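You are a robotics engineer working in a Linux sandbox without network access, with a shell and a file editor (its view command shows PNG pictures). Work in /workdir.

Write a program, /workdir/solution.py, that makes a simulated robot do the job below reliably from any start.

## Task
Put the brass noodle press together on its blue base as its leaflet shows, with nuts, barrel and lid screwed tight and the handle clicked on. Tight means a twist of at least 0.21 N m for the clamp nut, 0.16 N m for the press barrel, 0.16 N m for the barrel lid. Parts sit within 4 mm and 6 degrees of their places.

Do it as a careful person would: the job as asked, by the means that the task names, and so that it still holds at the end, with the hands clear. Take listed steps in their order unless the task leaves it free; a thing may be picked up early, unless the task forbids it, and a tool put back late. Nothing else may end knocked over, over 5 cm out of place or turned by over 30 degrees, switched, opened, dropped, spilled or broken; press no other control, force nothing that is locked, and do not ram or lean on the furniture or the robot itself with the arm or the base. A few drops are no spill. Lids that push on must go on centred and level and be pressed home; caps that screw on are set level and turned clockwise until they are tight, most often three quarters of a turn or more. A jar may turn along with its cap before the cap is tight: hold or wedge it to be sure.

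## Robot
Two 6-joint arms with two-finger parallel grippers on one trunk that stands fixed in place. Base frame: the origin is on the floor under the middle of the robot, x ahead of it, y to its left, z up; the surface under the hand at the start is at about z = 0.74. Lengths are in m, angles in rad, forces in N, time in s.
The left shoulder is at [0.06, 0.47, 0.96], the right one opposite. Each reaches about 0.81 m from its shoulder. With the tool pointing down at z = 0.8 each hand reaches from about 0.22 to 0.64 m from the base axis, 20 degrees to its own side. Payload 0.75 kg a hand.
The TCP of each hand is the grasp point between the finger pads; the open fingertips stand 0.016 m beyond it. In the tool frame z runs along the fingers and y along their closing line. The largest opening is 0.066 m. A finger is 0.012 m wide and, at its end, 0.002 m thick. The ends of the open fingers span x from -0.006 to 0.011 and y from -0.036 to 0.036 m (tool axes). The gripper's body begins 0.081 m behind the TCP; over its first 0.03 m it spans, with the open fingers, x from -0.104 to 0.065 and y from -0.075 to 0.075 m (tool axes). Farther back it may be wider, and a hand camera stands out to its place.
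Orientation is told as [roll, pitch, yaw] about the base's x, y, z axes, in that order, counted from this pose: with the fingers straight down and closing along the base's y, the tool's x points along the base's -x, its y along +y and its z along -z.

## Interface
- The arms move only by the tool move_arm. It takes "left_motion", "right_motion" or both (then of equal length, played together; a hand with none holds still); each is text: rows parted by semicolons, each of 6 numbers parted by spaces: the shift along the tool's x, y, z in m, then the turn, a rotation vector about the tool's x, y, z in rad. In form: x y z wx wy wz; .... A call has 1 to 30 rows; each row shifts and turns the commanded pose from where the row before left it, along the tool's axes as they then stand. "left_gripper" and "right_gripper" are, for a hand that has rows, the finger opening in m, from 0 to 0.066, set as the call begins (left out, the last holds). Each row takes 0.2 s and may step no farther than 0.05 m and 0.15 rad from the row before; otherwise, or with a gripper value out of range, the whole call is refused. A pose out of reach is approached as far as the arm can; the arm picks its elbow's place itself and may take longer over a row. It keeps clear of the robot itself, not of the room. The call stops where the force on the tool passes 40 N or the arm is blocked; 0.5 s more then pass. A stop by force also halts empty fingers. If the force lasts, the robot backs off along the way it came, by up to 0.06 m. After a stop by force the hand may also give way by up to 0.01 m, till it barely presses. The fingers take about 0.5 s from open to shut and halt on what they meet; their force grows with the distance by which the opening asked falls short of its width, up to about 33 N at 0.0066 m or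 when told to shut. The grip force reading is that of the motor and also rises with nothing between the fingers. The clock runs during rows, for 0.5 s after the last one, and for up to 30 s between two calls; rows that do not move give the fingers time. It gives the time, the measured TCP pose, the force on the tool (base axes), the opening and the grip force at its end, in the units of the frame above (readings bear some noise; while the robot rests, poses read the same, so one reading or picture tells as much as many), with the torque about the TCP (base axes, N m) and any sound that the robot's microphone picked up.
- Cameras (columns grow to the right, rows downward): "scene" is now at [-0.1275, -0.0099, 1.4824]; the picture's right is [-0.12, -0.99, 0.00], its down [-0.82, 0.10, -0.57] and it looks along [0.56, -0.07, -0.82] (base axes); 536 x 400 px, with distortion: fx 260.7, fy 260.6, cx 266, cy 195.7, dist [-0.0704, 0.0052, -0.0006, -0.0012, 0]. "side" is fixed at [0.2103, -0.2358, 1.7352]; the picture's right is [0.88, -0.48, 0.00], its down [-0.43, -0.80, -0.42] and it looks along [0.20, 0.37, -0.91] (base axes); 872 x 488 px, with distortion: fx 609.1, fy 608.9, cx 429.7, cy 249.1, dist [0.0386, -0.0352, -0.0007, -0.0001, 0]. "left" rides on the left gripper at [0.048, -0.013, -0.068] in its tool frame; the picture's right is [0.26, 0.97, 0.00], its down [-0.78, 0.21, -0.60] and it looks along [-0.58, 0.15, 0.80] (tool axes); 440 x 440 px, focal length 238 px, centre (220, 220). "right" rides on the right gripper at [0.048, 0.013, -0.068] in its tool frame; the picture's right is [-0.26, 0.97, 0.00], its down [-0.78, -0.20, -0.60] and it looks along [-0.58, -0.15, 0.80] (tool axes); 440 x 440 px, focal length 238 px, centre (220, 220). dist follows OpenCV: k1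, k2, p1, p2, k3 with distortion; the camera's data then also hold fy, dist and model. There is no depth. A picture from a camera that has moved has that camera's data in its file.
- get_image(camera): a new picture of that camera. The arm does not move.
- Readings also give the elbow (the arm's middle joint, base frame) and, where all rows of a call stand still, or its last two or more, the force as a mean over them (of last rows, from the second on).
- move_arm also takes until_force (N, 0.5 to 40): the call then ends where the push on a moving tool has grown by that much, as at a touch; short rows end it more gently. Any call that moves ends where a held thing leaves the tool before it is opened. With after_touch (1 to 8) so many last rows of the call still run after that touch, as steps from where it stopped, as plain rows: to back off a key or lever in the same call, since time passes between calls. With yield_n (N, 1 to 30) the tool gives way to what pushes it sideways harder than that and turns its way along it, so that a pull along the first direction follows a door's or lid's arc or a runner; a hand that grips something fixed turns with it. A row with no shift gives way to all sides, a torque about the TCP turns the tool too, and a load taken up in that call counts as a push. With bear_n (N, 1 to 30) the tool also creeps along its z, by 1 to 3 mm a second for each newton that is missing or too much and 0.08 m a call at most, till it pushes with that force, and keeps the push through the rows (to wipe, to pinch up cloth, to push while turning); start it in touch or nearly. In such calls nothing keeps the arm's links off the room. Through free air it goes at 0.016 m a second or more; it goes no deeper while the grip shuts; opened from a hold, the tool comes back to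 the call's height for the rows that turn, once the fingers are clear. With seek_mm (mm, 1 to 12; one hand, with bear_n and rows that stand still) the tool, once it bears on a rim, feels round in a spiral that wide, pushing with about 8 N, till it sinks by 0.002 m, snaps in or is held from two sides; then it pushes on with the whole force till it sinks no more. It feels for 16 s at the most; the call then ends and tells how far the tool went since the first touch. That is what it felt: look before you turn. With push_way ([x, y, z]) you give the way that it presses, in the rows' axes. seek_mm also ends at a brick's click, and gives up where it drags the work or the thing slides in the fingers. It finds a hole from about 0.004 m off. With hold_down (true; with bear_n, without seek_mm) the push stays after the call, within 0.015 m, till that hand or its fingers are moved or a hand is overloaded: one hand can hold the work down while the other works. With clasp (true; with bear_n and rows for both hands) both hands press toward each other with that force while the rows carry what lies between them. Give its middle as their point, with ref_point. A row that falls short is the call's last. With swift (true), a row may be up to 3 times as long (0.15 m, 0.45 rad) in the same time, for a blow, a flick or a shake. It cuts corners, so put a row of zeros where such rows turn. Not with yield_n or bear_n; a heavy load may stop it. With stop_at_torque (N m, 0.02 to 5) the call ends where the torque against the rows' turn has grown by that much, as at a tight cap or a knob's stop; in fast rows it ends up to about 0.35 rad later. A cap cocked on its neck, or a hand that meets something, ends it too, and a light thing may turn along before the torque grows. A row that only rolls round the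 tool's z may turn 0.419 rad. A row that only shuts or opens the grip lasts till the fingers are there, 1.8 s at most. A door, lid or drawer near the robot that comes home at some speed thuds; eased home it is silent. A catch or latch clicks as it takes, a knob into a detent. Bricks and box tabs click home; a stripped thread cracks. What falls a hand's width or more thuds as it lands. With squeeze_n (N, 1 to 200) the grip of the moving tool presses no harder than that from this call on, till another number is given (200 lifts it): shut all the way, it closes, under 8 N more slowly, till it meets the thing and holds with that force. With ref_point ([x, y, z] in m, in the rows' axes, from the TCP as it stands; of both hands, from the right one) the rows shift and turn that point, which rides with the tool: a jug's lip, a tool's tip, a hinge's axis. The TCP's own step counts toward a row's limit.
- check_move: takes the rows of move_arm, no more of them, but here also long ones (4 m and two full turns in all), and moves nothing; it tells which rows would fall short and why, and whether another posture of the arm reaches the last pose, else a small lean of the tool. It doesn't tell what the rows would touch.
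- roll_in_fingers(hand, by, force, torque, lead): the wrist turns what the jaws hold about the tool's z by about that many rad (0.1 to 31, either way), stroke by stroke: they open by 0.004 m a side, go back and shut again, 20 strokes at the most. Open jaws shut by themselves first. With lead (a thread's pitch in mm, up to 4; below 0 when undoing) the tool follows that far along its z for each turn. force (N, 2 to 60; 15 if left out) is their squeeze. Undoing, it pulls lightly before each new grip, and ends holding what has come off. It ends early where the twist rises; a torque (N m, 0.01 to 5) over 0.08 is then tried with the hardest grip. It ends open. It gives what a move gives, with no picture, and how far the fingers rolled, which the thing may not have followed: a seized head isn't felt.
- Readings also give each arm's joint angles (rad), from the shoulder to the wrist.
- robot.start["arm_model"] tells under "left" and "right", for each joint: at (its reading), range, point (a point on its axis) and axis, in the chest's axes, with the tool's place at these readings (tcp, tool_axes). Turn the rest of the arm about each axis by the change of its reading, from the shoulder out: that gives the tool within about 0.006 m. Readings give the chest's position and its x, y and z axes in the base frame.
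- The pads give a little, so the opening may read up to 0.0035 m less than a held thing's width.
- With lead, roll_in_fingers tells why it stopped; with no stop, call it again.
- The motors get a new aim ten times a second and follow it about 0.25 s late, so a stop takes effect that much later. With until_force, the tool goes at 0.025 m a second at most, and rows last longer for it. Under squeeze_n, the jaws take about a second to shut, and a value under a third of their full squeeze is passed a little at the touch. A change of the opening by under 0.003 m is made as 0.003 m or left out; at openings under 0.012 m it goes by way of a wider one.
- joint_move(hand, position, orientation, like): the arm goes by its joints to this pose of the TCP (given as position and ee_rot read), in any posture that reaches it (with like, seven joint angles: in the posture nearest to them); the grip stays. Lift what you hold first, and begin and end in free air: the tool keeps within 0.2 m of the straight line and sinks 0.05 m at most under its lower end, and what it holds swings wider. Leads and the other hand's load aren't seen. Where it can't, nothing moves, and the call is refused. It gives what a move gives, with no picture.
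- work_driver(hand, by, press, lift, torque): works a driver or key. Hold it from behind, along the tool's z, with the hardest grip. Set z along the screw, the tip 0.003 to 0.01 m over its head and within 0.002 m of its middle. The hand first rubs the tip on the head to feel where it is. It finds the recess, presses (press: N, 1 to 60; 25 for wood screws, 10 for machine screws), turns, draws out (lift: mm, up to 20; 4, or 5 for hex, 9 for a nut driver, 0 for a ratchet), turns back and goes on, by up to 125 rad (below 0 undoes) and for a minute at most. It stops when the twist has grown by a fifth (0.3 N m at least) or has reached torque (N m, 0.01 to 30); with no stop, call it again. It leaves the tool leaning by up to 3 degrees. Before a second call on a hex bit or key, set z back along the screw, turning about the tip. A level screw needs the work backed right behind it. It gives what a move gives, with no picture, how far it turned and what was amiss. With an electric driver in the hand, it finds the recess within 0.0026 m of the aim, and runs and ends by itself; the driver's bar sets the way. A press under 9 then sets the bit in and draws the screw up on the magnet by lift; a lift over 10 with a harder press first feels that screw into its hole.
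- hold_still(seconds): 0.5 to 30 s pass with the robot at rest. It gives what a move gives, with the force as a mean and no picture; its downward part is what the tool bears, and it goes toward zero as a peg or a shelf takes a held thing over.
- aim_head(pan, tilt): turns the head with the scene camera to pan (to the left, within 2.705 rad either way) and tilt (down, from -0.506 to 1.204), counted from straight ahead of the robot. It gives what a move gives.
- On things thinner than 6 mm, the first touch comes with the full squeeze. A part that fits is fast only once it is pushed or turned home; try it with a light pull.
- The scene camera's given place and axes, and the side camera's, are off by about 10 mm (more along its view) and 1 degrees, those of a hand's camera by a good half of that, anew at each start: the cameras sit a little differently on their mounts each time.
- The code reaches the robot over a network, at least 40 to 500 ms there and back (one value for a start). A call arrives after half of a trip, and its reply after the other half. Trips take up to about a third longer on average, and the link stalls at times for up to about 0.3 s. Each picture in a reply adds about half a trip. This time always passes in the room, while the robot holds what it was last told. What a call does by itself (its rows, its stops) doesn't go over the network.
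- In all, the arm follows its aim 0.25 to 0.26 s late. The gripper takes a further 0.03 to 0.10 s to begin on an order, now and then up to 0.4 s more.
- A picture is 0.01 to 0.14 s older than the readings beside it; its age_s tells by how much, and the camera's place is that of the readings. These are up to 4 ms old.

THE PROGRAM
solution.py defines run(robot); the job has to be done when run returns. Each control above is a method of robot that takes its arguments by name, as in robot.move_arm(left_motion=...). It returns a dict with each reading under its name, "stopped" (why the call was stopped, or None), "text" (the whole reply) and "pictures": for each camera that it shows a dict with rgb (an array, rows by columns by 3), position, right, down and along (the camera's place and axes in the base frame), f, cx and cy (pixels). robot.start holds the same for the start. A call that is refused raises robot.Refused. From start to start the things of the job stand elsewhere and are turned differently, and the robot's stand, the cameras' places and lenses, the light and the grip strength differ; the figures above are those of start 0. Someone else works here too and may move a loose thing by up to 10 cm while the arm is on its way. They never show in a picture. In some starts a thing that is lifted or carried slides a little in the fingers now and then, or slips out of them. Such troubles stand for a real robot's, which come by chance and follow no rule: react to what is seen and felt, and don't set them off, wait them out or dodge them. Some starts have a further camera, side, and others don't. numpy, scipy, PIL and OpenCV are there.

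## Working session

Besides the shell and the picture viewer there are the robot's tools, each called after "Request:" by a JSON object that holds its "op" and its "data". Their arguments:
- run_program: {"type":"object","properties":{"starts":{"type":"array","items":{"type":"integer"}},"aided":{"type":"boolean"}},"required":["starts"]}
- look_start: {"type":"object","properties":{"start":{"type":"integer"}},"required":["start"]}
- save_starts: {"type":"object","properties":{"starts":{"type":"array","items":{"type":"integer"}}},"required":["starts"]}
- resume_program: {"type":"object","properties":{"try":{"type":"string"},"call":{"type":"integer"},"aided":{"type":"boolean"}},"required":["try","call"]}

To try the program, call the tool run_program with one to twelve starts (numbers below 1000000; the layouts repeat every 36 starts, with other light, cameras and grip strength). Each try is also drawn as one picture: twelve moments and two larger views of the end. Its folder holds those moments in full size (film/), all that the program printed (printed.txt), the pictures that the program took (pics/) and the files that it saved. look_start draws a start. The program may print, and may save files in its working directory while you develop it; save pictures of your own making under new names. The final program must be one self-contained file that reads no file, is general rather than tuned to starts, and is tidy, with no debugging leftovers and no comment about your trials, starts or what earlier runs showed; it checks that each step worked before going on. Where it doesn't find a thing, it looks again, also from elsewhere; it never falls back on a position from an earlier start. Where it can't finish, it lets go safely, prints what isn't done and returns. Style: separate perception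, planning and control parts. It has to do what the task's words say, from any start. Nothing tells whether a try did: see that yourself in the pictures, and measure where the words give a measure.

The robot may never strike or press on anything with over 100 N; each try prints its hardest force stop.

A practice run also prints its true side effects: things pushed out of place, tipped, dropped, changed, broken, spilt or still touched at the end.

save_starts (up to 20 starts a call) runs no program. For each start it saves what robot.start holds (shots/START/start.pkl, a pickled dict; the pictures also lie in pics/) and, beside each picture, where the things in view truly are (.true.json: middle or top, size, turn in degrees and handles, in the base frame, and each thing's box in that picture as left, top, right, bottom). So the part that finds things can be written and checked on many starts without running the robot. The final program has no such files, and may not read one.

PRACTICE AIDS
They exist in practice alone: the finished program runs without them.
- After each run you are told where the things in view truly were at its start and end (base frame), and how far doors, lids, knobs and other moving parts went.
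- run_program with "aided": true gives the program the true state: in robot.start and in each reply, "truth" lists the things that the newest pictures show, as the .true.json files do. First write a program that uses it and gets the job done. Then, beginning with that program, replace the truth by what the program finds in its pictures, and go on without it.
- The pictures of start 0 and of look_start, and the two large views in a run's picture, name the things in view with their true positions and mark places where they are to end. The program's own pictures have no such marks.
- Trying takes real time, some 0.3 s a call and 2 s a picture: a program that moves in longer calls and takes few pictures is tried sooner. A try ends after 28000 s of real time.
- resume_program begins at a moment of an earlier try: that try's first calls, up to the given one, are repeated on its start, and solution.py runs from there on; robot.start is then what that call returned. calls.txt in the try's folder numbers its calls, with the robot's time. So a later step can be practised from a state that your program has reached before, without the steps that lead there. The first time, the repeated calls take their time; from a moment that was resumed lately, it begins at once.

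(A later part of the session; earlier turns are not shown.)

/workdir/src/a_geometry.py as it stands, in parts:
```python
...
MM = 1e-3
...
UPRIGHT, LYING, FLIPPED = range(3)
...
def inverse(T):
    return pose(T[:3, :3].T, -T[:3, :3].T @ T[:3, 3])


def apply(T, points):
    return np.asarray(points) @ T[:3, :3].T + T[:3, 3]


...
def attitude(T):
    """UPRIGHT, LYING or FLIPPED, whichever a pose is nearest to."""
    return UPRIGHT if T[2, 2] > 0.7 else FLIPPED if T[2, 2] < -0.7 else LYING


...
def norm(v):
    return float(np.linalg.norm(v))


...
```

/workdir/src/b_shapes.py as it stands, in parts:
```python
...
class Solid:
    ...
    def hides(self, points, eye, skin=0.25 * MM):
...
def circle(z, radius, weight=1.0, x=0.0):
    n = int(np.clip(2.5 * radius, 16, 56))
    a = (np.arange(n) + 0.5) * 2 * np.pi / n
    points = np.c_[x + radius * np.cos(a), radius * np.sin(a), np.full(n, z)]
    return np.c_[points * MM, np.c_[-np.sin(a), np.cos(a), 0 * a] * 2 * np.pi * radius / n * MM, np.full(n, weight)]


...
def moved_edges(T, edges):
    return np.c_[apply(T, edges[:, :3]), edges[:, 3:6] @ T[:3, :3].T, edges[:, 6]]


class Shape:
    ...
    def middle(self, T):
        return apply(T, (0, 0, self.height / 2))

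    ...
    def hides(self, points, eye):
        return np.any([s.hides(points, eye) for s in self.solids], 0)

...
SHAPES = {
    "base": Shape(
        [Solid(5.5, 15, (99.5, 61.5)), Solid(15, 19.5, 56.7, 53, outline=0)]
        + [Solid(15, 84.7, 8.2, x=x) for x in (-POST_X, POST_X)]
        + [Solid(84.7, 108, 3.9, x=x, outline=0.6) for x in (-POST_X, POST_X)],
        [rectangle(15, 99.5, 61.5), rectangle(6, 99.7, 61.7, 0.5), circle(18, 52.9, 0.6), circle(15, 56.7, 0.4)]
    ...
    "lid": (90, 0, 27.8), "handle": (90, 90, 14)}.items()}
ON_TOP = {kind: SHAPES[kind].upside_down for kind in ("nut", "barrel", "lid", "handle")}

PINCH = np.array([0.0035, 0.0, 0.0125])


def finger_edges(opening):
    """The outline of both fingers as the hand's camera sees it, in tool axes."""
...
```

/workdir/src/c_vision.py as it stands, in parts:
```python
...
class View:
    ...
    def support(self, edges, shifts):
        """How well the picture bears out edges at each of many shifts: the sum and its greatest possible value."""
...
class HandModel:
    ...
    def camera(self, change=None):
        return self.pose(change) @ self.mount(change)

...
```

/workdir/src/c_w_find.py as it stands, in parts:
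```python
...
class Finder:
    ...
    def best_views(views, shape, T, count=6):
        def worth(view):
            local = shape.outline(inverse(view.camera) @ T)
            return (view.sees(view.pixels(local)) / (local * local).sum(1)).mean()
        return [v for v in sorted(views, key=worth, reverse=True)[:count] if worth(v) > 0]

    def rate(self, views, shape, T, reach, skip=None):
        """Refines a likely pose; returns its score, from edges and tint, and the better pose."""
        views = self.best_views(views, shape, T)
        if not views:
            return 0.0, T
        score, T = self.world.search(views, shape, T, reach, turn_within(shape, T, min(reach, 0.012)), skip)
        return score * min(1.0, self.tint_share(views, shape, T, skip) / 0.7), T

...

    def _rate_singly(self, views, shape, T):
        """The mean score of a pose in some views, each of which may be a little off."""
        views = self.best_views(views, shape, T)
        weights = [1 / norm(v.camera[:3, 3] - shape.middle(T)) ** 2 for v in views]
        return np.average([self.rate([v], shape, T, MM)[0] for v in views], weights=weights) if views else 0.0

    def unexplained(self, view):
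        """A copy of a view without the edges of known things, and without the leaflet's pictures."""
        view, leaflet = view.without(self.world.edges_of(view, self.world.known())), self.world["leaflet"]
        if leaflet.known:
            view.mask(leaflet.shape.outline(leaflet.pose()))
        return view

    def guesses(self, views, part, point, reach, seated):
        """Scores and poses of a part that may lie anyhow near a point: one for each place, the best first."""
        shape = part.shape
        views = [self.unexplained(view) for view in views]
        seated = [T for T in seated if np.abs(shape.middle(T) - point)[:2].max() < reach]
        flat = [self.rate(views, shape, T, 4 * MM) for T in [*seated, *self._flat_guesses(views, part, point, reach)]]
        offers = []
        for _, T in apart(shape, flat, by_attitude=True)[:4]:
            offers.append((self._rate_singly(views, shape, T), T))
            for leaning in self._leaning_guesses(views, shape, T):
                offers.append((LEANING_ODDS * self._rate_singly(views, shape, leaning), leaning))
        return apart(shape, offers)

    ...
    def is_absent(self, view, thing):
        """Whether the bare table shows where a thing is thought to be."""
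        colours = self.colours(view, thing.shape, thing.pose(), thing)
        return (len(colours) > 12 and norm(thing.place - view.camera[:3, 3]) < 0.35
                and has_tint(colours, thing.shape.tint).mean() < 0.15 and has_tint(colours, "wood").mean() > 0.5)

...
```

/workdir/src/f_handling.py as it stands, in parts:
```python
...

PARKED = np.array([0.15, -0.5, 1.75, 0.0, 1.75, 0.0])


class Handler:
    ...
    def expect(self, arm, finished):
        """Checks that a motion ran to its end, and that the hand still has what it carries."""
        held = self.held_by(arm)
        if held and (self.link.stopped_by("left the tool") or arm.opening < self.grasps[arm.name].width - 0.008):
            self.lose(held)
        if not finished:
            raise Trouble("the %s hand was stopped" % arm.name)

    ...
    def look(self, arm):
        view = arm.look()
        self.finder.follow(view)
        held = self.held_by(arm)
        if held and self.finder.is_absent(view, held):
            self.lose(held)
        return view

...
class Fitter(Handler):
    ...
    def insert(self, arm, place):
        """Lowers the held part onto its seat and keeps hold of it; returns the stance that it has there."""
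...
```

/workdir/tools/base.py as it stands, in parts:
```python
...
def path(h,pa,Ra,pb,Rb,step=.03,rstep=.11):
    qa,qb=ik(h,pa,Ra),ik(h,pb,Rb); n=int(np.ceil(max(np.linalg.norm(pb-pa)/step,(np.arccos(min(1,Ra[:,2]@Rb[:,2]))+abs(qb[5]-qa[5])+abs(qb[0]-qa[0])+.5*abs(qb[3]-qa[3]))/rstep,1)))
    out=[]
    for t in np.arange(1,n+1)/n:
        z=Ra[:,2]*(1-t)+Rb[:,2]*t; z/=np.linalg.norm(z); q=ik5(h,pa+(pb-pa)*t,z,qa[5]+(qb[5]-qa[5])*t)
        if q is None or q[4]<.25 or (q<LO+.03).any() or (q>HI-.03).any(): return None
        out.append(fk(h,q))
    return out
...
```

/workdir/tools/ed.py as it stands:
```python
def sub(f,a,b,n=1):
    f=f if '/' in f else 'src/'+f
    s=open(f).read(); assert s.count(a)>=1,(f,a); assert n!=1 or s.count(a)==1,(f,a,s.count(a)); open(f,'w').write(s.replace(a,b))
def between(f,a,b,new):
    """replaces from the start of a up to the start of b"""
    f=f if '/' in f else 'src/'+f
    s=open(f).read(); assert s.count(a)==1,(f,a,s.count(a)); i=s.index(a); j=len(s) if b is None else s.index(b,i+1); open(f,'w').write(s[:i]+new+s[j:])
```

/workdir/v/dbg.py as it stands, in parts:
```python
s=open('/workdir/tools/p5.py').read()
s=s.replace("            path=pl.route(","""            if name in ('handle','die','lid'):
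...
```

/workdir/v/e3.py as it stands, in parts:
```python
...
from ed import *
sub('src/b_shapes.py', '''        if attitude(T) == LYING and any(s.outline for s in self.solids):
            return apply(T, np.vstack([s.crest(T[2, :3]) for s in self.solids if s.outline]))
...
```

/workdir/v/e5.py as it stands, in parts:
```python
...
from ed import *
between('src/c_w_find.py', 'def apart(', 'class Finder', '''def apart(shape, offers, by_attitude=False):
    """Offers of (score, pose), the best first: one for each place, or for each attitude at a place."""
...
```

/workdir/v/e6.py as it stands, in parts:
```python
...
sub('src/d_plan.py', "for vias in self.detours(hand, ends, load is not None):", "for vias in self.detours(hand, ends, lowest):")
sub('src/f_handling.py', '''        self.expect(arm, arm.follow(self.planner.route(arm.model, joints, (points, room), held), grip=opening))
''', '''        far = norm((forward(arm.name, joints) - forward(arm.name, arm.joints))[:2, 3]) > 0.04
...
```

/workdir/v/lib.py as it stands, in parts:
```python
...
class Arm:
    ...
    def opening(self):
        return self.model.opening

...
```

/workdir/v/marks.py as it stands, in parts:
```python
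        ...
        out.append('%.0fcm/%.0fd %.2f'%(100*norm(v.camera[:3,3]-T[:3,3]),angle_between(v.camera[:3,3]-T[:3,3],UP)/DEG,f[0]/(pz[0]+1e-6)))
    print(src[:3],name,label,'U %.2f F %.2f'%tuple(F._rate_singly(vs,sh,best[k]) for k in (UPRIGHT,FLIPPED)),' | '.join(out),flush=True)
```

```bash
cd /workdir; cat src/d_plan.py
```

```text
# ======================================================================================
# Planning: grasps, strokes and paths that are in reach and clear of things
# ======================================================================================

WRIST_REACH = 0.603
SPIN_STEP = 10 * DEG
TILTS = np.arange(-45, 48, 7.5) * DEG
APPROACH = 0.035
EASY = 5.0
SNUG, LOOSE = (2.8 * MM, 4 * DEG, 2.5 * MM), (7 * MM, 15 * DEG, 6 * MM)
BEAM_CORNER, BEAM_ROOM = np.array([0.159, 0.825]), 0.029


class Seat:
    """Where a part belongs on the base, by the heights of its underside in mm.

    It comes to rest at `rests` and is screwed or pressed from there to `home`. Over `clear` it is free
    of the press. On its way down it passes `gates`: each a height and the part whose middle it has
    to meet there. It sinks the last `drop` by itself. `play` is how far aside, aslant and above its
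    seat it may seem to sit.
    """

    def __init__(self, home, rests, gates, x=0.0, pitch=0.0, drop=0.0, clear=0.0, play=LOOSE):
        self.home, self.rests, self.x, self.pitch, self.drop = np.array([home, rests, x, pitch, drop]) * MM
        self.gates = [(height * MM, guide) for height, guide in gates]
        self.clear = max(clear * MM, self.gates[0][0])
        self.clicks, self.play = home < rests and not pitch, play


SEATS = {
    "dish": Seat(17, 17, [(21, "base")], drop=2.5, play=SNUG),
    "bridge": Seat(85, 85, [(109, "base")], drop=4, play=SNUG),
    "nut 1": Seat(95, 104, [(109, "base")], x=-POST_X, pitch=1.25),
    "nut 2": Seat(95, 104, [(109, "base")], x=POST_X, pitch=1.25),
    "die": Seat(95, 95, [(101.7, "bridge")], drop=2, play=SNUG),
    "barrel": Seat(97, 101, [(111, "bridge")], pitch=2),
    "plunger": Seat(111, 111, [(192, "barrel")], drop=5),
    "lid": Seat(180, 184, [(225.5, "barrel"), (192, "barrel")], pitch=2, clear=237.5),
    "handle": Seat(225, 230.5, [(237.5, "lid")]),
}


class Grasp:
    """A tool pose in a thing's own frame; `tilt` leans the fingers about their closing line."""

    def __init__(self, width, opening, height, tilt, yaw=0.0, aside=0.0, floor=0.0, cost=0.0):
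        R = rot_z(yaw) @ rot_y(-tilt) @ TOOL_DOWN
        tip_depth = -((finger_points(0, 1) - PINCH) @ R[2]).min()
        point = rot_z(yaw) @ (0, aside * MM, max(height * MM, floor * MM + tip_depth + 1.8 * MM))
        self.tool = pose(R, point - R @ PINCH)
        self.width, self.opening, self.cost = width * MM, opening * MM, cost
        self.body = gripper_points(self.opening)

    def at(self, tool):
        other = copy.copy(self)
        other.tool = tool
        return other

    def as_held(self, thing):
        """This grasp as it has turned out for a thing in the hand."""
        return self.at(inverse(thing.local))


# Width, finger opening and height of the grasp, in mm.
ROUND_GRASPS = {"nut": (29.5, 44, 8.5), "die": (40.8, 55, 12), "barrel": (44.4, 64, 76), "lid": (55.6, 66, 10)}


def upright_grasps(kind):
    if kind == "dish":
        return [Grasp(2, 22, 14, t, aside=50.7 * s) for t in TILTS for s in (-1, 1)]
    if kind == "bridge":
        return ([Grasp(58, 66, 5, t) for t in TILTS]
                + [Grasp(50.6, 64, 13, t, yaw * DEG, floor=8.5, cost=1.5)
                   for t in TILTS[3:-2] for yaw in (-50, -25, 25, 50)])
    if kind == "handle":
        return [Grasp(28, 46, 17, t, yaw * DEG, cost=abs(yaw) / 50) for t in TILTS for yaw in (0, -25, 25)]
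    if kind == "plunger":
        piston_unseen = np.interp(TILTS / DEG, (-30, -15, 22, 30, 45), (1, 0, 0, 1, 7))
        return [Grasp(10.8, 34, 100, t, cost=cost) for t, cost in zip(TILTS, piston_unseen)]
    return [Grasp(*ROUND_GRASPS[kind], t) for t in TILTS]


def face_grasps(kind):
    """Grasps by the flat faces of a disc that stands on edge."""
    height = SHAPES[kind].height
    grasp = Grasp(height / MM, height / MM + 13, 0, 0, floor=-np.inf, cost=1)
    return [grasp.at(pose(rot_z(np.pi / 2) @ rot_x(a), UP * height / 2) @ grasp.tool) for a in (np.pi / 2, -np.pi / 2)]


def turning_grasps(kind):
    """Grasps for a part that is not upright where it is taken, or where it is put down."""
    if kind in ("barrel", "plunger"):
        width, opening, heights = (44.4, 66, (48, 36, 60, 72)) if kind == "barrel" else (10.8, 30, (40, 60))
        return [Grasp(width, opening, h, t, floor=-np.inf, cost=abs(h - heights[0]) / 40)
                for h in heights for t in np.r_[-135:-40:9, 45:136:9] * DEG]
    if kind == "handle":
        on_bar = [Grasp(15, 24, 0, t, floor=-np.inf) for t in TILTS[3:-3:3]]
        return [g.at(pose(rot_x(roll), (x, 0, 20 * MM)) @ g.tool)
                for g in on_bar for x in (-0.03, 0.03) for roll in np.r_[45:316:7.5] * DEG]
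    if kind in ROUND_GRASPS:
        grasps = [Grasp(*ROUND_GRASPS[kind], t * DEG, floor=0 if abs(t) < 55 else -np.inf) for t in np.r_[-90:91:7.5]]
        grasps += [g.at(SHAPES[kind].upside_down @ g.tool) for g in grasps]
        return grasps + (face_grasps(kind) if kind in ("nut", "die") else [])
    return upright_grasps(kind)


@functools.cache
def grasps_for(kind, turning):
    return turning_grasps(kind) if turning else upright_grasps(kind)


def alike_poses(shape, T):
    """The poses in which a thing looks as it does at T; for an upright one they follow clockwise."""
    if attitude(T) == LYING and not shape.period:
        level = np.arctan2(-T[2, 1], -T[2, 0])
        return [spun(T, level + side + roll * DEG) for side in (0, np.pi) for roll in (0, -15, 15, -30, 30, -42, 42)]
    return [spun(T, -a) for a in np.arange(0, 2 * np.pi - 1e-6, shape.period or SPIN_STEP)]


class Stance:
    """A tool pose with its joints, how awkward it is, and how far it can turn a thing clockwise."""

    def __init__(self, tool=None, joints=None, cost=np.inf):
        self.tool, self.joints, self.cost, self.stroke = tool, joints, cost, 0.0


class Place:
    """A pose of a thing that is approached from `rise` above, with the best stance for each way to hold it.

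    `turns` is the number of quarter turns that would set the thing upright.
    """

    def __init__(self, planner, thing, T, rise=APPROACH, seat=None):
        self.planner, self.thing, self.T, self.rise, self.seat = planner, thing, T, rise, seat
        self.obstacles, self.itself = planner.obstacles(thing), [(thing.shape, inverse(T))]
        self.turns = {UPRIGHT: 0, LYING: 1, FLIPPED: 2}[attitude(T)]
        self.stance = functools.cache(self._best_stance)

    def _best_stance(self, hand, grasp):
        poses = alike_poses(self.thing.shape, self.T)
        ring = [self.planner.stance(hand, T @ grasp.tool, grasp.body, self) for T in poses]
        if self.seat and self.seat.pitch:
            for first, stance in enumerate(ring):
                for a, b in itertools.pairwise(ring[first:] + ring[:first]):
                    if max(a.cost, b.cost) == np.inf or np.abs(a.joints - b.joints).max() > 0.6:
                        break
                    stance.stroke += SPIN_STEP
            for stance in ring:
                stance.cost = stance.cost / 2 + (150 * DEG / (stance.stroke + 25 * DEG)) ** 2
        return min(ring, key=lambda s: s.cost)


class Move:
    """One hand takes a thing at `start` with a grasp, and brings it to `goal`."""

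    def __init__(self, cost, hand=None, grasp=None, start=None, goal=None):
        self.cost, self.hand, self.grasp, self.start, self.goal = cost, hand, grasp, start, goal


class Planner:
    def __init__(self, world):
        self.world = world
        self.imagined, self.failed = {}, []

    @contextlib.contextmanager
    def imagining(self, poses):
        """Plans as if things stood at these poses, or were gone where the pose is None."""
        before, self.imagined = self.imagined, self.imagined | poses
        try:
            yield
        finally:
            self.imagined = before

    def obstacles(self, skip=None):
        poses = {t: t.pose() for t in self.world.known()} | self.imagined
        return [(t.shape, inverse(T)) for t, T in poses.items() if T is not None and t is not skip]

    @staticmethod
    def gap(points, room, obstacles):
        least = np.inf
        for shape, back in obstacles:
            local = apply(back, points)
            near = (np.hypot(local[:, 0], local[:, 1]) < shape.radius + 0.06) & (local[:, 2] < shape.height + 0.06)
            if near.any():
                least = min(least, (shape.distance(local[near]) - room[near]).min())
        return least

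    def clearance(self, hand, joints, body, obstacles):
        """The least gap from the forearm and a `body` of points in tool axes to things, table and robot."""
        elbow, wrist, tool = arm_links(hand.name, joints)
        beam = np.linalg.norm(np.maximum(apply(tool, body[0])[:, ::2] - BEAM_CORNER, 0), axis=1).min() - BEAM_ROOM
        points = np.vstack([apply(hand.true_pose(joints), body[0]), np.linspace(wrist, elbow, 8)])
        room = np.r_[body[1], np.full(8, 0.035)]
        return min(beam, (points[:, 2] - TABLE - room).min(), self.gap(points, room, obstacles))

    @staticmethod
    def strain(hand, joints):
        """How near a posture is to the ends of the arm's reach and of its joints."""
        slack = WRIST_REACH - norm(arm_links(hand.name, joints)[1] - SHOULDER[hand.name])
        if slack < 0.005 or joints[2] > 2.55 or not within_limits(joints, 0.07):
            return np.inf
        return (max(0, 0.03 - slack) / 0.018) ** 2 + (max(0, 0.65 - joints[4]) / 0.25) ** 2 + 0.1 * joints[3] ** 2

    def stance(self, hand, tool, body, place):
        """Rates a tool pose at a place."""
        wrist = tool[:3, 3] - HAND_LENGTH * tool[:3, 2]
        if norm(wrist - SHOULDER[hand.name]) > WRIST_REACH + 0.015 or apply(tool, body[0])[:, 2].min() < TABLE - MM:
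            return Stance()
        low = hand.joints_to_reach(tool, rounds=1)
        if self.strain(hand, low) == np.inf:
            return Stance()
        high = hand.joints_to_reach(withdrawn(tool, place.rise), rounds=1)
        cost = max(self.strain(hand, low), self.strain(hand, high))
        if cost == np.inf or np.abs(high - low).max() > 0.6 + 6 * place.rise:
            return Stance()
        if min(self.clearance(hand, q, body, place.obstacles + place.itself) for q in (low, high)) <= 0:
            return Stance()
        gap = min(self.gap(apply(withdrawn(tool, by), body[0]), body[1], place.obstacles + place.itself)
                  for by in (0, place.rise / 2))
        cost += (angle_between(tool[:3, 2], -UP) / (32 * DEG)) ** 2 + 0.02 * low[5] ** 2
        cost += 1.5 * max(0, 1 - gap / 0.006) ** 2
        for other, T in self.failed:
            off = twist_between(T, tool)
            cost += 1.5 * (other is hand) * max(0, 1 - norm(off[:3]) / (40 * DEG) - norm(off[3:]) / 0.08)
        return Stance(tool, low, cost)

    def viewpoint(self, hand, point, turn, distance, slant):
        """Joint angles from which a hand's camera sees a point well clear of the fingers, or None.

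        The hand is turned by `turn`, and leans as nearly by `slant` as it can.
        """
        bearing = heading(point - SHOULDER[hand.name])
        body, obstacles = gripper_points(OPEN), self.obstacles()
        options = itertools.product(np.arange(0, 60, 10) * DEG, np.arange(4) * 0.04)
        for lean, back in sorted(options, key=lambda o: abs(o[0] - slant) + 4.4 * o[1]):
            R = rot_z(bearing) @ rot_y(-lean) @ rot_z(MIRROR[hand.name] * turn) @ TOOL_DOWN
            joints = hand.joints_to_reach(pose(R, point - R @ (0.025 - 0.2 * distance, 0, distance + back)))
            if self.strain(hand, joints) < EASY and self.clearance(hand, joints, body, obstacles) > 0.025:
                return joints
        return None

    def seat_pose(self, name, height):
        return self.world["base"].pose() @ pose(p=(SEATS[name].x, 0, height))

    def centred_pose(self, name, height, guide=None):
        """A part's pose at a height over its seat, centred on a guide: that of its last gate if none is given."""
        T, guide = self.seat_pose(name, height), self.world[guide or SEATS[name].gates[-1][1]]
        if guide.name != "base":
            T[:2, 3] = apply(guide.pose(), (0, 0, guide.shape.height))[:2]
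        return T

    def seated_poses(self, name):
        """The poses in which a part may be found on its seat: first the upright ones, then those that lean."""
        seat = SEATS[name]
        heights = np.linspace(seat.rests, seat.home, 1 + int((seat.rests - seat.home) / (1.7 * MM)))
        leans = [pose(rot(rot_z(way)[0] * angle), UP * angle * 0.01)
                 for angle in (5 * DEG, 10 * DEG) for way in np.arange(8) * np.pi / 4]
        turns = np.arange(0, np.pi, 6 * DEG) if seat.clicks else [0.0]
        return ([spun(self.centred_pose(name, height), turn) for height in heights for turn in turns],
                [self.centred_pose(name, seat.rests) @ lean for lean in leans])

    def seat_place(self, part):
        seat = SEATS[part.name]
        return Place(self, part, self.seat_pose(part.name, seat.rests), seat.clear - seat.rests + 0.008, seat)

    def transfer(self, thing, start, goal, bound=np.inf):
        """The cheapest move of a thing between two places, if it costs less than `bound`."""
        best = Move(bound)
        for hand in self.world.hands.values():
            for grasp in grasps_for(thing.kind, start.turns > 0 or goal.turns > 0):
                cost = grasp.cost + start.stance(hand, grasp).cost
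                if cost < best.cost:
                    cost += goal.stance(hand, grasp).cost
                    if cost < best.cost:
                        best = Move(cost, hand, grasp, start, goal)
        return best if best.hand else Move(np.inf)

    def room_at(self, thing, T, obstacles):
        """The room round a thing that is put on the table at T; none if it comes near the table's edge."""
        points = thing.shape.outline(T)[::3]
        if any(self.world.inland(point) < 0.015 for point in points):
            return 0.0
        points = np.vstack([points, apply(T, thing.shape.filling)])
        return min(self.gap(points, np.zeros(len(points)), obstacles), 0.05)

    def free_spots(self, thing, near, rests, count=30):
        """Poses on the table, spread apart, where a thing can rest as in one of `rests`; near and roomy ones first."""
        rated, spots, obstacles = [], [], self.obstacles(thing)
        for x, y in itertools.product(near[0] + np.arange(-0.24, 0.25, 0.015), near[1] + np.arange(-0.3, 0.31, 0.015)):
            for rest in rests:
                T = shifted(rest, np.r_[np.array([x, y]) - thing.shape.middle(rest)[:2], TABLE])
                room = self.room_at(thing, T, obstacles)
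                if room > 0.012:
                    rated.append((norm((x, y) - near[:2]) - 3 * room, T))
        for _, T in sorted(rated, key=lambda r: r[0]):
            if all(norm((T - other)[:3, 3]) > 0.035 or norm((T - other)[:3, :3]) > 0.1 for other in spots):
                spots.append(T)
                if len(spots) == count * len(rests):
                    break
        return spots

    @staticmethod
    def rest_like(thing, T):
        """How a thing rests on the table if it is put down much as it is turned at T."""
        rest = {LYING: ON_SIDE, FLIPPED: ON_TOP}.get(attitude(T), {}).get(thing.kind, np.eye(4))
        level_axis = 2 if attitude(rest) == LYING else 0
        return pose(rot_z(heading(T[:3, level_axis]) - heading(rest[:3, level_axis]))) @ rest

    def _first_move(self, part, stop_cost):
        """The first move on the cheapest way to a part's seat, with up to two stops on the table."""
        here, seat = Place(self, part, part.pose()), self.seat_place(part)
        best = Move(np.inf) if here.turns else self.transfer(part, here, seat)
        total, enough = best.cost, (stop_cost + EASY) * (1 + here.turns)
        if total < enough or not self._can_take(part, here, np.inf):
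            return best
        midway = np.array([0.5 * here.T[0, 3] + 0.15, 0.4 * (here.T[1, 3] + seat.T[1, 3])])
        yaws = [heading(midway - s[:2]) for s in SHOULDER.values()] + [heading(here.T[:3, 0])]
        for T in self.free_spots(part, midway, [pose(rot_z(yaw)) for yaw in (yaws if part.shape.period else [0.0])]):
            standing = Place(self, part, T)
            rest = stop_cost + self.transfer(part, standing, seat, total - stop_cost).cost
            if rest < total:
                first = self.transfer(part, here, standing, total - rest)
                ways = [(first.cost + rest, first)]
                for laid in self._laid_at(part, T) if here.turns and part.kind in ON_SIDE else []:
                    first = self.transfer(part, here, laid, total - rest - stop_cost)
                    if first.hand:
                        second = self.transfer(part, laid, standing, total - rest - stop_cost - first.cost)
                        ways.append((first.cost + stop_cost + second.cost + rest, first))
                total, best = min(ways + [(total, best)], key=lambda way: way[0])
            if total < enough:
                break
        return best

    def _laid_at(self, part, spot):
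        """Places at a spot where a part lies with its top towards a shoulder; a flat one also square to that."""
        asides = (0,) if part.shape.height > 0.05 else (0, np.pi / 2, -np.pi / 2)
        for shoulder, aside in itertools.product(SHOULDER.values(), asides):
            T = pose(rot_z(heading(shoulder - spot[:3, 3]) + aside)) @ ON_SIDE[part.kind]
            T = shifted(T, spot[:3, 3] - part.shape.middle(T) * (1, 1, 0))
            if self.room_at(part, T, self.obstacles(part)) > 0.012:
                yield Place(self, part, T)

    def _can_take(self, part, place, bound):
        return any(place.stance(hand, grasp).cost < bound
                   for grasp in grasps_for(part.kind, place.turns > 0) for hand in self.world.hands.values())

    def _stays_in_reach(self, part, T):
        """Whether a part at T can be taken once the press is built up as far as it will be by then."""
        earlier = itertools.takewhile(lambda name: name != part.name, SEATS)
        with self.imagining({self.world[name]: self.seat_pose(name, SEATS[name].home) for name in earlier}):
            return self._can_take(part, Place(self, part, T), 1.5 * EASY)

    def _moves_aside(self, part):
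        here = Place(self, part, part.pose())
        if self._can_take(part, here, np.inf):
            for T in self.free_spots(part, part.place - (0.08, 0, 0), [self.rest_like(part, here.T)], 50):
                move = self.transfer(part, here, Place(self, part, T), 2 * EASY)
                if move.hand and self._stays_in_reach(part, T):
                    yield move

    def next_move(self, part, stop_cost):
        """The next move towards seating a part; it shifts another part if that is in the way or will be shut in."""
        later = [self.world[name] for name in list(SEATS)[list(SEATS).index(part.name) + 1:]]
        later = [t for t in later if t.known and t.parent is None]
        for other in later:
            if not self._stays_in_reach(other, other.pose()):
                for move in self._moves_aside(other):
                    return move
        move = self._first_move(part, stop_cost)
        if move.hand:
            return move
        for other in sorted(later, key=lambda t: min(norm(t.place - part.place), norm(t.place[:2] - (0.35, 0))))[:4]:
            with self.imagining({other: None}):
                helps = self._first_move(part, 4 * EASY).hand
            for move in itertools.islice(self._moves_aside(other), 12) if helps else []:
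                with self.imagining({other: move.goal.T}):
                    if self._first_move(part, 4 * EASY).hand:
                        return move
        return Move(np.inf)

    def way_down(self, thing, hand, grasp):
        """A free place on the table where a hand can leave the thing that it holds."""
        T = thing.pose()

        def cost(place):
            return (place.stance(hand, grasp).cost + 4 * norm((place.T - T)[:2, 3])
                    - 30 * self.room_at(thing, place.T, place.obstacles))

        spots = self.free_spots(thing, T[:3, 3], [self.rest_like(thing, T)], 60)
        best = min((Place(self, thing, spot) for spot in spots), key=cost, default=None)
        if best is None or cost(best) == np.inf:
            raise Trouble("there is no room to put down the %s" % thing.name)
        return best

    def hold_in_place(self, part, turn=0.0):
        """The best way to take hold of a part that is turned so on its seat, all the way home."""
        seat = SEATS[part.name]
        T = spun(self.seat_pose(part.name, seat.home), turn)
        place = Place(self, part, T, seat.rests - seat.home + 0.012, seat)
        moves = [Move(grasp.cost + place.stance(hand, grasp).cost, hand, grasp, place)
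                 for hand in self.world.hands.values() for grasp in grasps_for(part.kind, False)]
        best = min(moves, key=lambda move: move.cost)
        if best.cost == np.inf:
            raise Trouble("no hand can get at the %s" % part.name)
        return best

    @staticmethod
    def joint_path(waypoints):
        path = []
        for a, b in zip(waypoints, waypoints[1:]):
            count = int(np.abs((b - a) * (4.5, 4, 3, 1.1, 1.4, 1)).max() / 0.14) + 1
            path += list(np.linspace(a, b, count + 1)[1:]) + [b]
        return path[:-1]

    def detours(self, hand, ends, lowest):
        """Ways between two postures by their via points: low ones first, then those drawn in to the shoulder."""
        start, goal = (forward(hand.name, q)[2, 3] for q in ends)
        heights = np.arange(max(lowest, min(start, goal)), TABLE + 0.45, 0.035)
        for inward, height in itertools.product((0, 0.1, 0.2), heights if len(heights) else [min(start, goal)]):
            for second in sorted({height, max(height, goal + 0.035)}):
                vias = [self.displaced(hand, q, UP * max(0, rise))
                        for q, rise in zip(ends, (height - start, second - goal)) if rise > 0 or inward]
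                if inward:
                    vias[1:1] = [self.displaced(hand, q, -inward * rot_z(MIRROR[hand.name] * q[0])[:, 0]) for q in vias]
                yield vias

    def route(self, hand, goal, body, obstacles, lowest, room=0.02):
        """Joint angles from the present posture to `goal`, as low as keeps clear of things, but over `lowest`."""
        ends, best = [hand.joints, goal], (-np.inf, None)
        end_gaps = [(self.clearance(hand, q, body, obstacles), forward(hand.name, q)[:3, 3]) for q in ends]
        floor = min([0] + [gap for gap, _ in end_gaps])
        for vias in self.detours(hand, ends, lowest):
            path, spare = self.joint_path([ends[0]] + vias + [goal]), np.inf
            for q in path:
                tip = forward(hand.name, q)[:3, 3]
                needed = min([room] + [gap - 0.001 + 0.15 * norm(tip - end) for gap, end in end_gaps])
                spare = min(spare, self.clearance(hand, q, body, obstacles) - max(needed, floor))
                if spare < best[0]:
                    break
            if spare >= 0:
                return path
            best = max(best, (spare, path), key=lambda b: b[0])
        if best[0] < -0.5 * room:
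            raise Trouble("no clear way for the %s hand" % hand.name)
        return best[1]

    @staticmethod
    def displaced(hand, joints, by):
        """Joint angles that shift the tool, as nearly as the arm can."""
        q = joints_for(hand.name, shifted(forward(hand.name, joints), by))
        if q[2] < 0.55:
            q[1] -= (0.55 - q[2]) / 2
            q[2] = 0.55
        if np.abs(q - joints)[3:].max() > 1.0:
            q[3:] = joints[3:]
        return np.clip(q, JOINT_LOW + 0.05, JOINT_HIGH - 0.05)
```

```bash
cd /workdir; cp -r src src_old7; cat > /tmp/e1.py <<'EOF'
import sys; sys.path.insert(0,'/workdir/tools')
from ed import *
sub('b_shapes.py','''ON_TOP = {kind: SHAPES[kind].upside_down for kind in ("nut", "barrel", "lid", "handle")}
''','''ON_TOP = {kind: SHAPES[kind].upside_down for kind in ("nut", "barrel", "lid", "handle")}

# The edges that tell that a part is upside down, where its outline is much the same either way up.
TELLTALES = {"nut": np.vstack([circle(0, 8.05), circle(4.5, 8.05)]),
             "lid": np.vstack([circle(0, 22.7), circle(11.5, 22.6, 0.5)])}
''')
between('c_w_find.py','    def _rate_singly(','    def unexplained(','''    def _rate_in(self, view, part, T):
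        """The score of a part's pose in one view, which may be a little off."""
        score, T = self.rate([view], part.shape, T, MM)
        if attitude(T) == FLIPPED and part.kind in TELLTALES:
            edges = TELLTALES[part.kind]
            edges = edges[~part.shape.hides(edges[:, :3], apply(inverse(T), view.camera[:3, 3]))]
            found, possible = view.support(moved_edges(T, edges), np.zeros((1, 3)))
            score *= min(0.8 + found[0] / (possible[0] + 1e-6), 1.25)
        return score

    def _rate_singly(self, views, part, T):
        """The mean score of a part's pose in some views; the near ones count most."""
        views = self.best_views(views, part.shape, T)
        weights = [1 / norm(v.camera[:3, 3] - part.shape.middle(T)) ** 2 for v in views]
        return np.average([self._rate_in(v, part, T) for v in views], weights=weights) if views else 0.0

''')
sub('c_w_find.py','self._rate_singly(views, shape, T), T))','self._rate_singly(views, part, T), T))')
sub('c_w_find.py','self._rate_singly(views, shape, leaning)','self._rate_singly(views, part, leaning)')
sub('f_handling.py','''        if held and self.finder.is_absent(view, held):
''','''        if held and self.grasps[arm.name].width < FELT_WIDTH and self.finder.is_absent(view, held):
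''')
sub('f_handling.py','arm.opening < self.grasps[arm.name].width - 0.008','arm.opening < self.grasps[arm.name].width - FELT_WIDTH')
sub('f_handling.py','''PARKED = np.array([0.15, -0.5, 1.75, 0.0, 1.75, 0.0])
''','''PARKED = np.array([0.15, -0.5, 1.75, 0.0, 1.75, 0.0])
FELT_WIDTH = 8 * MM  # The loss of anything thinner doesn't show in the fingers' opening.
''')
EOF
python3 /tmp/e1.py; sed -i 's/F._rate_singly(vs,sh,best\[k\])/F._rate_singly(vs,W[name],best[k])/' v/marks.py; ls runs; ls runs/031*; grep -h "UPSET\|FOUND\|RESULT" runs/031*/dev.txt | cut -c1-150 | head -70
```

```text
002_start1
004_start2
005_start2
006_start2
007_start2
007_start20
007_start6
008_start21
009_start22
010_start17
011_start21
012_start21
013_start21
014_start16
014_start20
014_start27
015_start37
015_start38
015_start39
015_start41
015_start43
015_start47
015_start50
015_start54
015_start58
015_start60
015_start62
015_start71
016_start16
016_start20
016_start21
017_start16
017_start3
018_start16
018_start2
018_start20
018_start21
019_start108
019_start109
019_start116
019_start118
019_start122
019_start126
019_start143
019_start2
020_start116
020_start118
020_start122
020_start126
020_start143
021_start126
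022_start143
022_start73
022_start75
022_start77
023_start75
023_start79
023_start81
023_start83
023_start84
023_start85
023_start87
023_start89
023_start91
023_start95
024_start89
024_start91
025_start89
026_start16
026_start20
026_start4
027_start148
027_start150
027_start160
027_start164
027_start165
027_start169
027_start171
027_start172
027_start173
027_start174
027_start175
027_start176
028_start4
028_start6
028_start9
029_start1
029_start13
029_start22
029_start7
030_start4
030_start6
030_start9
031_start4
031_start6
031_start9
runs/031_start4:
calls.txt
dev.txt
film
film.png
log.pkl
ov0019.jpg
ov0021.jpg
ov0023.jpg
ov0039.jpg
ov0041.jpg
ov0043.jpg
ov0045.jpg
ov0047.jpg
ov0050.jpg
ov0055.jpg
ov0058.jpg
ov0064.jpg
ov0067.jpg
ov0074.jpg
ov0077.jpg
ov0083.jpg
ov0085.jpg
ov0087.jpg
ov0089.jpg
ov0091.jpg
ov0093.jpg
ov0095.jpg
ov0097.jpg
ov0099.jpg
ov0101.jpg
ov0103.jpg
ov0105.jpg
ov0107.jpg
ov0112.jpg
ov0118.jpg
ov0121.jpg
ov0127.jpg
ov0129.jpg
ov0139.jpg
ov0141.jpg
ov0143.jpg
ov0145.jpg
ov0147.jpg
ov0149.jpg
ov0151.jpg
ov0153.jpg
ov0155.jpg
ov0157.jpg
ov0159.jpg
ov0161.jpg
ov0164.jpg
ov0170.jpg
ov0174.jpg
ov0180.jpg
ov0183.jpg
ov0185.jpg
ov0187.jpg
ov0189.jpg
ov0191.jpg
ov0193.jpg
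ov0196.jpg
ov0202.jpg
ov0205.jpg
ov0211.jpg
ov0213.jpg
ov0215.jpg
ov0217.jpg
ov0219.jpg
ov0221.jpg
ov0223.jpg
ov0226.jpg
ov0233.jpg
ov0236.jpg
ov0242.jpg
ov0247.jpg
ov0249.jpg
ov0251.jpg
ov0256.jpg
ov0258.jpg
ov0260.jpg
ov0263.jpg
ov0270.jpg
ov0273.jpg
ov0279.jpg
ov0281.jpg
ov0283.jpg
ov0285.jpg
ov0287.jpg
ov0289.jpg
ov0291.jpg
ov0293.jpg
ov0295.jpg
ov0297.jpg
ov0299.jpg
ov0301.jpg
ov0303.jpg
ov0306.jpg
ov0311.jpg
ov0313.jpg
ov0319.jpg
ov0321.jpg
ov0323.jpg
ov0325.jpg
ov0327.jpg
ov0329.jpg
ov0331.jpg
ov0333.jpg
ov0335.jpg
ov0337.jpg
ov0339.jpg
ov0341.jpg
ov0343.jpg
pics
printed.txt
solution.py

runs/031_start6:
calls.txt
dev.txt
film
film.png
log.pkl
ov0018.jpg
ov0020.jpg
ov0022.jpg
ov0038.jpg
ov0040.jpg
ov0042.jpg
ov0044.jpg
ov0046.jpg
ov0048.jpg
ov0054.jpg
ov0057.jpg
ov0063.jpg
ov0066.jpg
ov0072.jpg
ov0075.jpg
ov0080.jpg
ov0082.jpg
ov0084.jpg
ov0086.jpg
ov0088.jpg
ov0090.jpg
ov0095.jpg
ov0097.jpg
ov0099.jpg
ov0103.jpg
ov0105.jpg
ov0107.jpg
ov0111.jpg
ov0117.jpg
ov0119.jpg
ov0125.jpg
ov0128.jpg
ov0133.jpg
ov0137.jpg
ov0142.jpg
ov0144.jpg
ov0146.jpg
ov0148.jpg
ov0150.jpg
ov0152.jpg
ov0157.jpg
ov0159.jpg
ov0161.jpg
ov0163.jpg
ov0165.jpg
ov0167.jpg
ov0169.jpg
ov0171.jpg
ov0173.jpg
ov0175.jpg
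ov0177.jpg
ov0179.jpg
ov0182.jpg
ov0188.jpg
ov0191.jpg
ov0197.jpg
ov0200.jpg
ov0202.jpg
ov0204.jpg
ov0206.jpg
ov0208.jpg
ov0210.jpg
ov0213.jpg
ov0218.jpg
ov0221.jpg
ov0227.jpg
ov0229.jpg
ov0231.jpg
ov0233.jpg
ov0235.jpg
ov0237.jpg
ov0239.jpg
ov0242.jpg
ov0247.jpg
ov0250.jpg
ov0256.jpg
ov0258.jpg
ov0260.jpg
ov0262.jpg
ov0264.jpg
ov0266.jpg
ov0268.jpg
ov0272.jpg
ov0278.jpg
ov0281.jpg
ov0287.jpg
ov0289.jpg
ov0291.jpg
ov0293.jpg
ov0295.jpg
ov0297.jpg
ov0299.jpg
ov0301.jpg
ov0307.jpg
ov0310.jpg
ov0316.jpg
ov0318.jpg
ov0320.jpg
ov0322.jpg
ov0324.jpg
ov0326.jpg
ov0328.jpg
ov0330.jpg
ov0336.jpg
ov0339.jpg
ov0345.jpg
ov0350.jpg
ov0352.jpg
ov0354.jpg
ov0356.jpg
ov0358.jpg
ov0360.jpg
ov0362.jpg
ov0365.jpg
ov0367.jpg
ov0369.jpg
ov0371.jpg
ov0373.jpg
ov0375.jpg
ov0377.jpg
ov0379.jpg
ov0381.jpg
ov0383.jpg
ov0385.jpg
ov0387.jpg
pics
printed.txt
solution.py

runs/031_start9:
calls.txt
dev.txt
film
film.png
log.pkl
ov0019.jpg
ov0021.jpg
ov0023.jpg
ov0040.jpg
ov0042.jpg
ov0044.jpg
ov0046.jpg
ov0048.jpg
ov0052.jpg
ov0058.jpg
ov0060.jpg
ov0066.jpg
ov0069.jpg
ov0076.jpg
ov0079.jpg
ov0085.jpg
ov0087.jpg
ov0089.jpg
ov0091.jpg
ov0093.jpg
ov0095.jpg
ov0097.jpg
ov0099.jpg
ov0101.jpg
ov0103.jpg
ov0105.jpg
ov0107.jpg
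ov0109.jpg
ov0114.jpg
ov0120.jpg
ov0123.jpg
ov0129.jpg
ov0132.jpg
ov0139.jpg
ov0142.jpg
ov0148.jpg
ov0150.jpg
ov0152.jpg
ov0154.jpg
ov0156.jpg
ov0158.jpg
ov0160.jpg
ov0162.jpg
ov0164.jpg
ov0166.jpg
ov0168.jpg
ov0170.jpg
ov0172.jpg
ov0176.jpg
ov0178.jpg
ov0180.jpg
ov0182.jpg
ov0184.jpg
ov0186.jpg
ov0190.jpg
ov0192.jpg
ov0194.jpg
ov0196.jpg
ov0198.jpg
ov0200.jpg
ov0202.jpg
ov0204.jpg
ov0206.jpg
ov0208.jpg
ov0210.jpg
ov0212.jpg
ov0215.jpg
ov0221.jpg
ov0224.jpg
ov0230.jpg
ov0232.jpg
ov0234.jpg
ov0236.jpg
ov0238.jpg
ov0240.jpg
ov0242.jpg
ov0244.jpg
ov0249.jpg
ov0252.jpg
ov0258.jpg
ov0260.jpg
ov0262.jpg
ov0264.jpg
ov0266.jpg
ov0268.jpg
ov0270.jpg
ov0272.jpg
ov0279.jpg
ov0282.jpg
ov0288.jpg
ov0290.jpg
ov0292.jpg
ov0294.jpg
ov0296.jpg
ov0298.jpg
ov0300.jpg
ov0302.jpg
ov0308.jpg
ov0310.jpg
ov0316.jpg
ov0318.jpg
ov0320.jpg
ov0322.jpg
ov0324.jpg
ov0326.jpg
ov0328.jpg
ov0330.jpg
ov0336.jpg
ov0339.jpg
ov0345.jpg
ov0348.jpg
ov0354.jpg
ov0357.jpg
ov0363.jpg
ov0366.jpg
ov0368.jpg
ov0370.jpg
ov0372.jpg
ov0374.jpg
ov0376.jpg
pics
printed.txt
solution.py
64 UPSET nut 1 side [ 0.303 -0.076  0.754]
83 UPSET nut 1 top [ 0.3   -0.055  0.748]
95 FOUND nut 1 [ 0.298 -0.056  0.747] lean 0  TRUTH [([0.594, 0.092, 0.747], 0), ([0.302, -0.053, 0.749], 176)]
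107 FOUND nut 1 [ 0.298 -0.056  0.747] lean 0  TRUTH [([0.594, 0.092, 0.747], 0), ([0.302, -0.053, 0.749], 176)]
107 RESULT nut 1 U
127 UPSET nut 2 side [0.316 0.106 0.754]
RESULT nut 2 trouble the fingers came down on something at the nut 2
UPSET handle side no way
149 FOUND handle [ 0.317 -0.224  0.754] lean 0  TRUTH [([0.32, -0.221, 0.754], 0)]
161 FOUND handle [ 0.317 -0.224  0.754] lean 0  TRUTH [([0.32, -0.221, 0.754], 0)]
161 RESULT handle U
180 UPSET plunger side [ 0.409 -0.287  0.752]
193 FOUND plunger [ 0.408 -0.287  0.752] lean 96  TRUTH [([0.341, -0.296, 0.803], 0)]
223 FOUND plunger [ 0.321 -0.147  0.803] lean 0  TRUTH [([0.341, -0.296, 0.803], 0)]
223 RESULT plunger U
242 UPSET lid side [0.3   0.014 0.768]
260 FOUND lid [ 0.272 -0.009  0.75 ] lean 180  TRUTH [([0.574, -0.12, 0.749], 0)]
291 FOUND nut 1 [ 0.298 -0.055  0.747] lean 0  TRUTH [([0.594, 0.092, 0.747], 0), ([0.302, -0.053, 0.749], 176)]
303 FOUND lid [ 0.415 -0.295  0.75 ] lean 180  TRUTH [([0.574, -0.12, 0.749], 0)]
331 FOUND lid [ 0.42  -0.292  0.75 ] lean 0  TRUTH [([0.574, -0.12, 0.749], 0)]
343 FOUND lid [ 0.42  -0.291  0.749] lean 180  TRUTH [([0.574, -0.12, 0.749], 0)]
343 RESULT lid F
63 UPSET nut 1 side [ 0.284 -0.099  0.754]
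RESULT nut 1 trouble the nut 1 slipped out of the fingers
107 FOUND nut 1 [ 0.346 -0.119  0.747] lean 0  TRUTH [([0.339, 0.097, 0.747], 0), ([0.343, -0.117, 0.748], 180)]
125 UPSET nut 2 side [0.313 0.107 0.754]
RESULT nut 2 trouble the nut 2 slipped out of the fingers
152 FOUND nut 2 [0.288 0.078 0.747] lean 0  TRUTH [([0.281, 0.072, 0.773], 180), ([0.343, -0.117, 0.748], 180)]
UPSET handle side no way
167 FOUND handle [ 0.347 -0.01   0.754] lean 0  TRUTH [([0.343, -0.01, 0.754], 0)]
179 FOUND handle [ 0.347 -0.01   0.754] lean 0  TRUTH [([0.343, -0.01, 0.754], 0)]
179 RESULT handle U
197 UPSET plunger side [ 0.388 -0.16   0.752]
210 FOUND plunger [ 0.392 -0.157  0.752] lean 96  TRUTH [([0.618, -0.109, 0.803], 0)]
239 FOUND plunger [ 0.413 -0.089  0.803] lean 0  TRUTH [([0.618, -0.109, 0.803], 0)]
239 RESULT plunger U
256 UPSET lid side [ 0.405 -0.187  0.768]
268 FOUND lid [ 0.372 -0.2    0.75 ] lean 180  TRUTH [([0.446, -0.224, 0.749], 0)]
299 FOUND lid [ 0.416 -0.182  0.75 ] lean 180  TRUTH [([0.446, -0.224, 0.749], 0)]
328 FOUND lid [ 0.287 -0.055  0.75 ] lean 180  TRUTH [([0.446, -0.224, 0.749], 0)]
360 FOUND lid [0.28  0.041 0.75 ] lean 180  TRUTH [([0.275, 0.043, 0.755], 168)]
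RESULT lid trouble the lid is not where it was
375 FOUND nut 2 [0.289 0.081 0.747] lean 180  TRUTH [([0.284, 0.08, 0.748], 180), ([0.343, -0.117, 0.748], 180)]
387 FOUND lid [0.28  0.042 0.75 ] lean 180  TRUTH [([0.275, 0.043, 0.755], 168)]
66 UPSET nut 1 side [0.359 0.131 0.754]
85 UPSET nut 1 top [0.3   0.068 0.747]
97 FOUND nut 1 [0.3   0.069 0.747] lean 0  TRUTH [([0.305, 0.07, 0.749], 175), ([0.392, -0.245, 0.747], 0)]
109 FOUND nut 1 [0.3   0.07  0.747] lean 0  TRUTH [([0.305, 0.07, 0.749], 175), ([0.392, -0.245, 0.747], 0)]
109 RESULT nut 1 U
129 UPSET nut 2 side [ 0.377 -0.182  0.754]
148 UPSET nut 2 top [ 0.301 -0.124  0.748]
160 FOUND nut 2 [ 0.301 -0.125  0.747] lean 0  TRUTH [([0.305, 0.07, 0.749], 175), ([0.392, -0.245, 0.747], 0)]
172 FOUND nut 2 [ 0.301 -0.125  0.747] lean 0  TRUTH [([0.305, 0.07, 0.749], 175), ([0.392, -0.245, 0.747], 0)]
172 RESULT nut 2 U
186 FOUND nut 1 [0.3   0.07  0.747] lean 0  TRUTH [([0.305, 0.07, 0.749], 175), ([0.392, -0.245, 0.747], 0)]
UPSET handle side no way
200 FOUND handle [ 0.441 -0.112  0.754] lean 0  TRUTH [([0.445, -0.112, 0.754], 0)]
212 FOUND handle [ 0.441 -0.112  0.754] lean 0  TRUTH [([0.445, -0.112, 0.754], 0)]
212 RESULT handle U
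230 UPSET plunger side [ 0.372 -0.142  0.752]
242 FOUND plunger [ 0.373 -0.141  0.752] lean 96  TRUTH [([0.381, -0.099, 0.803], 0)]
270 FOUND plunger [ 0.385 -0.088  0.803] lean 0  TRUTH [([0.381, -0.099, 0.803], 0)]
270 RESULT plunger U
288 UPSET lid side [ 0.36  -0.196  0.768]
300 FOUND lid [ 0.397 -0.175  0.749] lean 180  TRUTH [([0.561, -0.091, 0.749], 0)]
328 FOUND lid [ 0.397 -0.187  0.749] lean 180  TRUTH [([0.561, -0.091, 0.749], 0)]
376 FOUND lid [ 0.356 -0.194  0.75 ] lean 0  TRUTH [([0.561, -0.091, 0.749], 0)]
376 RESULT lid U
```

```bash
cd /workdir; (timeout 500 python3 v/marks.py 031_start4 "nut 1:95:0.3:-0.055:flipped" "nut 1:107:0.3:-0.055:flipped" "lid:260:0.272:-0.009:flipped" "lid:331:0.42:-0.292:flipped" > /tmp/m1.txt 2>&1 &
timeout 500 python3 v/marks.py 031_start9 "nut 1:97:0.3:0.069:flipped" "nut 2:160:0.301:-0.125:flipped" "lid:300:0.397:-0.175:flipped" "lid:376:0.356:-0.194:unknown" > /tmp/m2.txt 2>&1; wait); cut -c1-150 /tmp/m1.txt /tmp/m2.txt; grep -H "FOUND \(nut\|lid\)" runs/029*/dev.txt runs/028*/dev.txt runs/030*/dev.txt| cut -c1-170
```

```text
031 nut 1 flipped U 0.68 F 0.77 15cm/31d 0.56 | 15cm/36d 0.43 | 15cm/35d 0.54 | 29cm/14d 0.56 | 29cm/13d 0.58 | 29cm/14d 0.58
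031 nut 1 flipped U 0.68 F 0.80 15cm/37d 0.44 | 15cm/35d 0.50 | 15cm/31d 0.53 | 29cm/14d 0.55 | 29cm/14d 0.55 | 29cm/13d 0.51
031 lid flipped U 0.63 F 0.85 16cm/31d 0.82 | 16cm/36d 0.82 | 16cm/37d 0.77 | 28cm/10d 0.80 | 30cm/22d 0.66
031 lid flipped U 0.66 F 0.82 24cm/37d 0.74 | 24cm/40d 0.72 | 24cm/41d 0.70 | 28cm/9d 0.84 | 28cm/8d 0.87 | 28cm/15d 0.79
031 nut 1 flipped U 0.72 F 0.85 13cm/34d 0.58 | 13cm/36d 0.59 | 13cm/38d 0.55 | 27cm/14d 0.62 | 27cm/14d 0.59 | 27cm/14d 0.62
031 nut 2 flipped U 0.69 F 0.77 14cm/33d 0.53 | 14cm/35d 0.46 | 14cm/36d 0.54 | 28cm/14d 0.61 | 28cm/14d 0.64 | 28cm/14d 0.68
031 lid flipped U 0.64 F 0.91 15cm/37d 0.79 | 15cm/35d 0.84 | 15cm/36d 0.83 | 28cm/19d 0.84 | 28cm/20d 0.88 | 28cm/23d 0.88
031 lid unknown U 0.74 F 0.36 15cm/37d 0.01 | 15cm/33d 0.01 | 15cm/35d 0.01 | 27cm/15d 0.13 | 27cm/14d 0.07 | 28cm/14d 0.15
runs/029_start1/dev.txt:70 FOUND lid [0.582 0.1   0.75 ] lean 0  TRUTH [([0.578, 0.097, 0.75], 0)]
runs/029_start1/dev.txt:161 FOUND nut 2 [0.326 0.162 0.748] lean 0  TRUTH [([0.491, -0.088, 0.747], 0), ([0.322, 0.159, 0.747], 0)]
runs/029_start1/dev.txt:211 FOUND nut 1 [ 0.473 -0.148  0.748] lean 0  TRUTH [([0.468, -0.15, 0.747], 0), ([0.322, 0.159, 0.747], 0)]
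runs/029_start1/dev.txt:445 FOUND nut 2 [0.313 0.22  0.748] lean 0  TRUTH [([0.459, -0.003, 0.842], 0), ([0.309, 0.217, 0.748], 0)]
runs/029_start13/dev.txt:151 FOUND nut 1 [0.377 0.175 0.761] lean 3  TRUTH [([0.486, 0.414, 0.747], 0), ([0.376, 0.169, 0.764], 180)]
runs/029_start13/dev.txt:439 FOUND nut 1 [0.43  0.046 0.837] lean 1 SEATED TRUTH [([0.486, 0.414, 0.747], 0), ([0.429, 0.038, 0.842], 180)]
runs/029_start13/dev.txt:572 FOUND nut 1 [0.433 0.044 0.838] lean 1 SEATED TRUTH [([0.486, 0.414, 0.747], 0), ([0.432, 0.038, 0.842], 180)]
runs/029_start13/dev.txt:706 FOUND nut 1 [0.432 0.044 0.837] lean 2 SEATED TRUTH [([0.486, 0.414, 0.747], 0), ([0.431, 0.038, 0.842], 180)]
runs/029_start13/dev.txt:1280 FOUND lid [ 0.517 -0.041  0.75 ] lean 0  TRUTH [([0.515, -0.047, 0.75], 0)]
runs/029_start13/dev.txt:1303 FOUND lid [ 0.483 -0.039  0.749] lean 0  TRUTH [([0.481, -0.045, 0.75], 0)]
runs/029_start22/dev.txt:166 FOUND nut 1 [0.396 0.138 0.748] lean 0  TRUTH [([0.396, 0.132, 0.748], 0), ([0.369, 0.011, 0.747], 0)]
runs/029_start22/dev.txt:452 FOUND nut 2 [0.431 0.059 0.754] lean 90  TRUTH [([0.51, -0.004, 0.842], 0), ([0.431, 0.054, 0.754], 90)]
runs/029_start22/dev.txt:481 FOUND nut 2 [0.431 0.059 0.754] lean 90  TRUTH [([0.51, -0.004, 0.842], 0), ([0.431, 0.054, 0.754], 90)]
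runs/029_start7/dev.txt:71 FOUND nut 1 [ 0.384 -0.096  0.748] lean 0  TRUTH [([0.384, -0.095, 0.748], 0), ([0.674, -0.282, 0.747], 0)]
runs/030_start9/dev.txt:642 FOUND lid [ 0.558 -0.095  0.75 ] lean 0  TRUTH [([0.558, -0.094, 0.75], 0)]
runs/030_start9/dev.txt:665 FOUND lid [ 0.555 -0.097  0.749] lean 0  TRUTH [([0.555, -0.096, 0.749], 0)]
```

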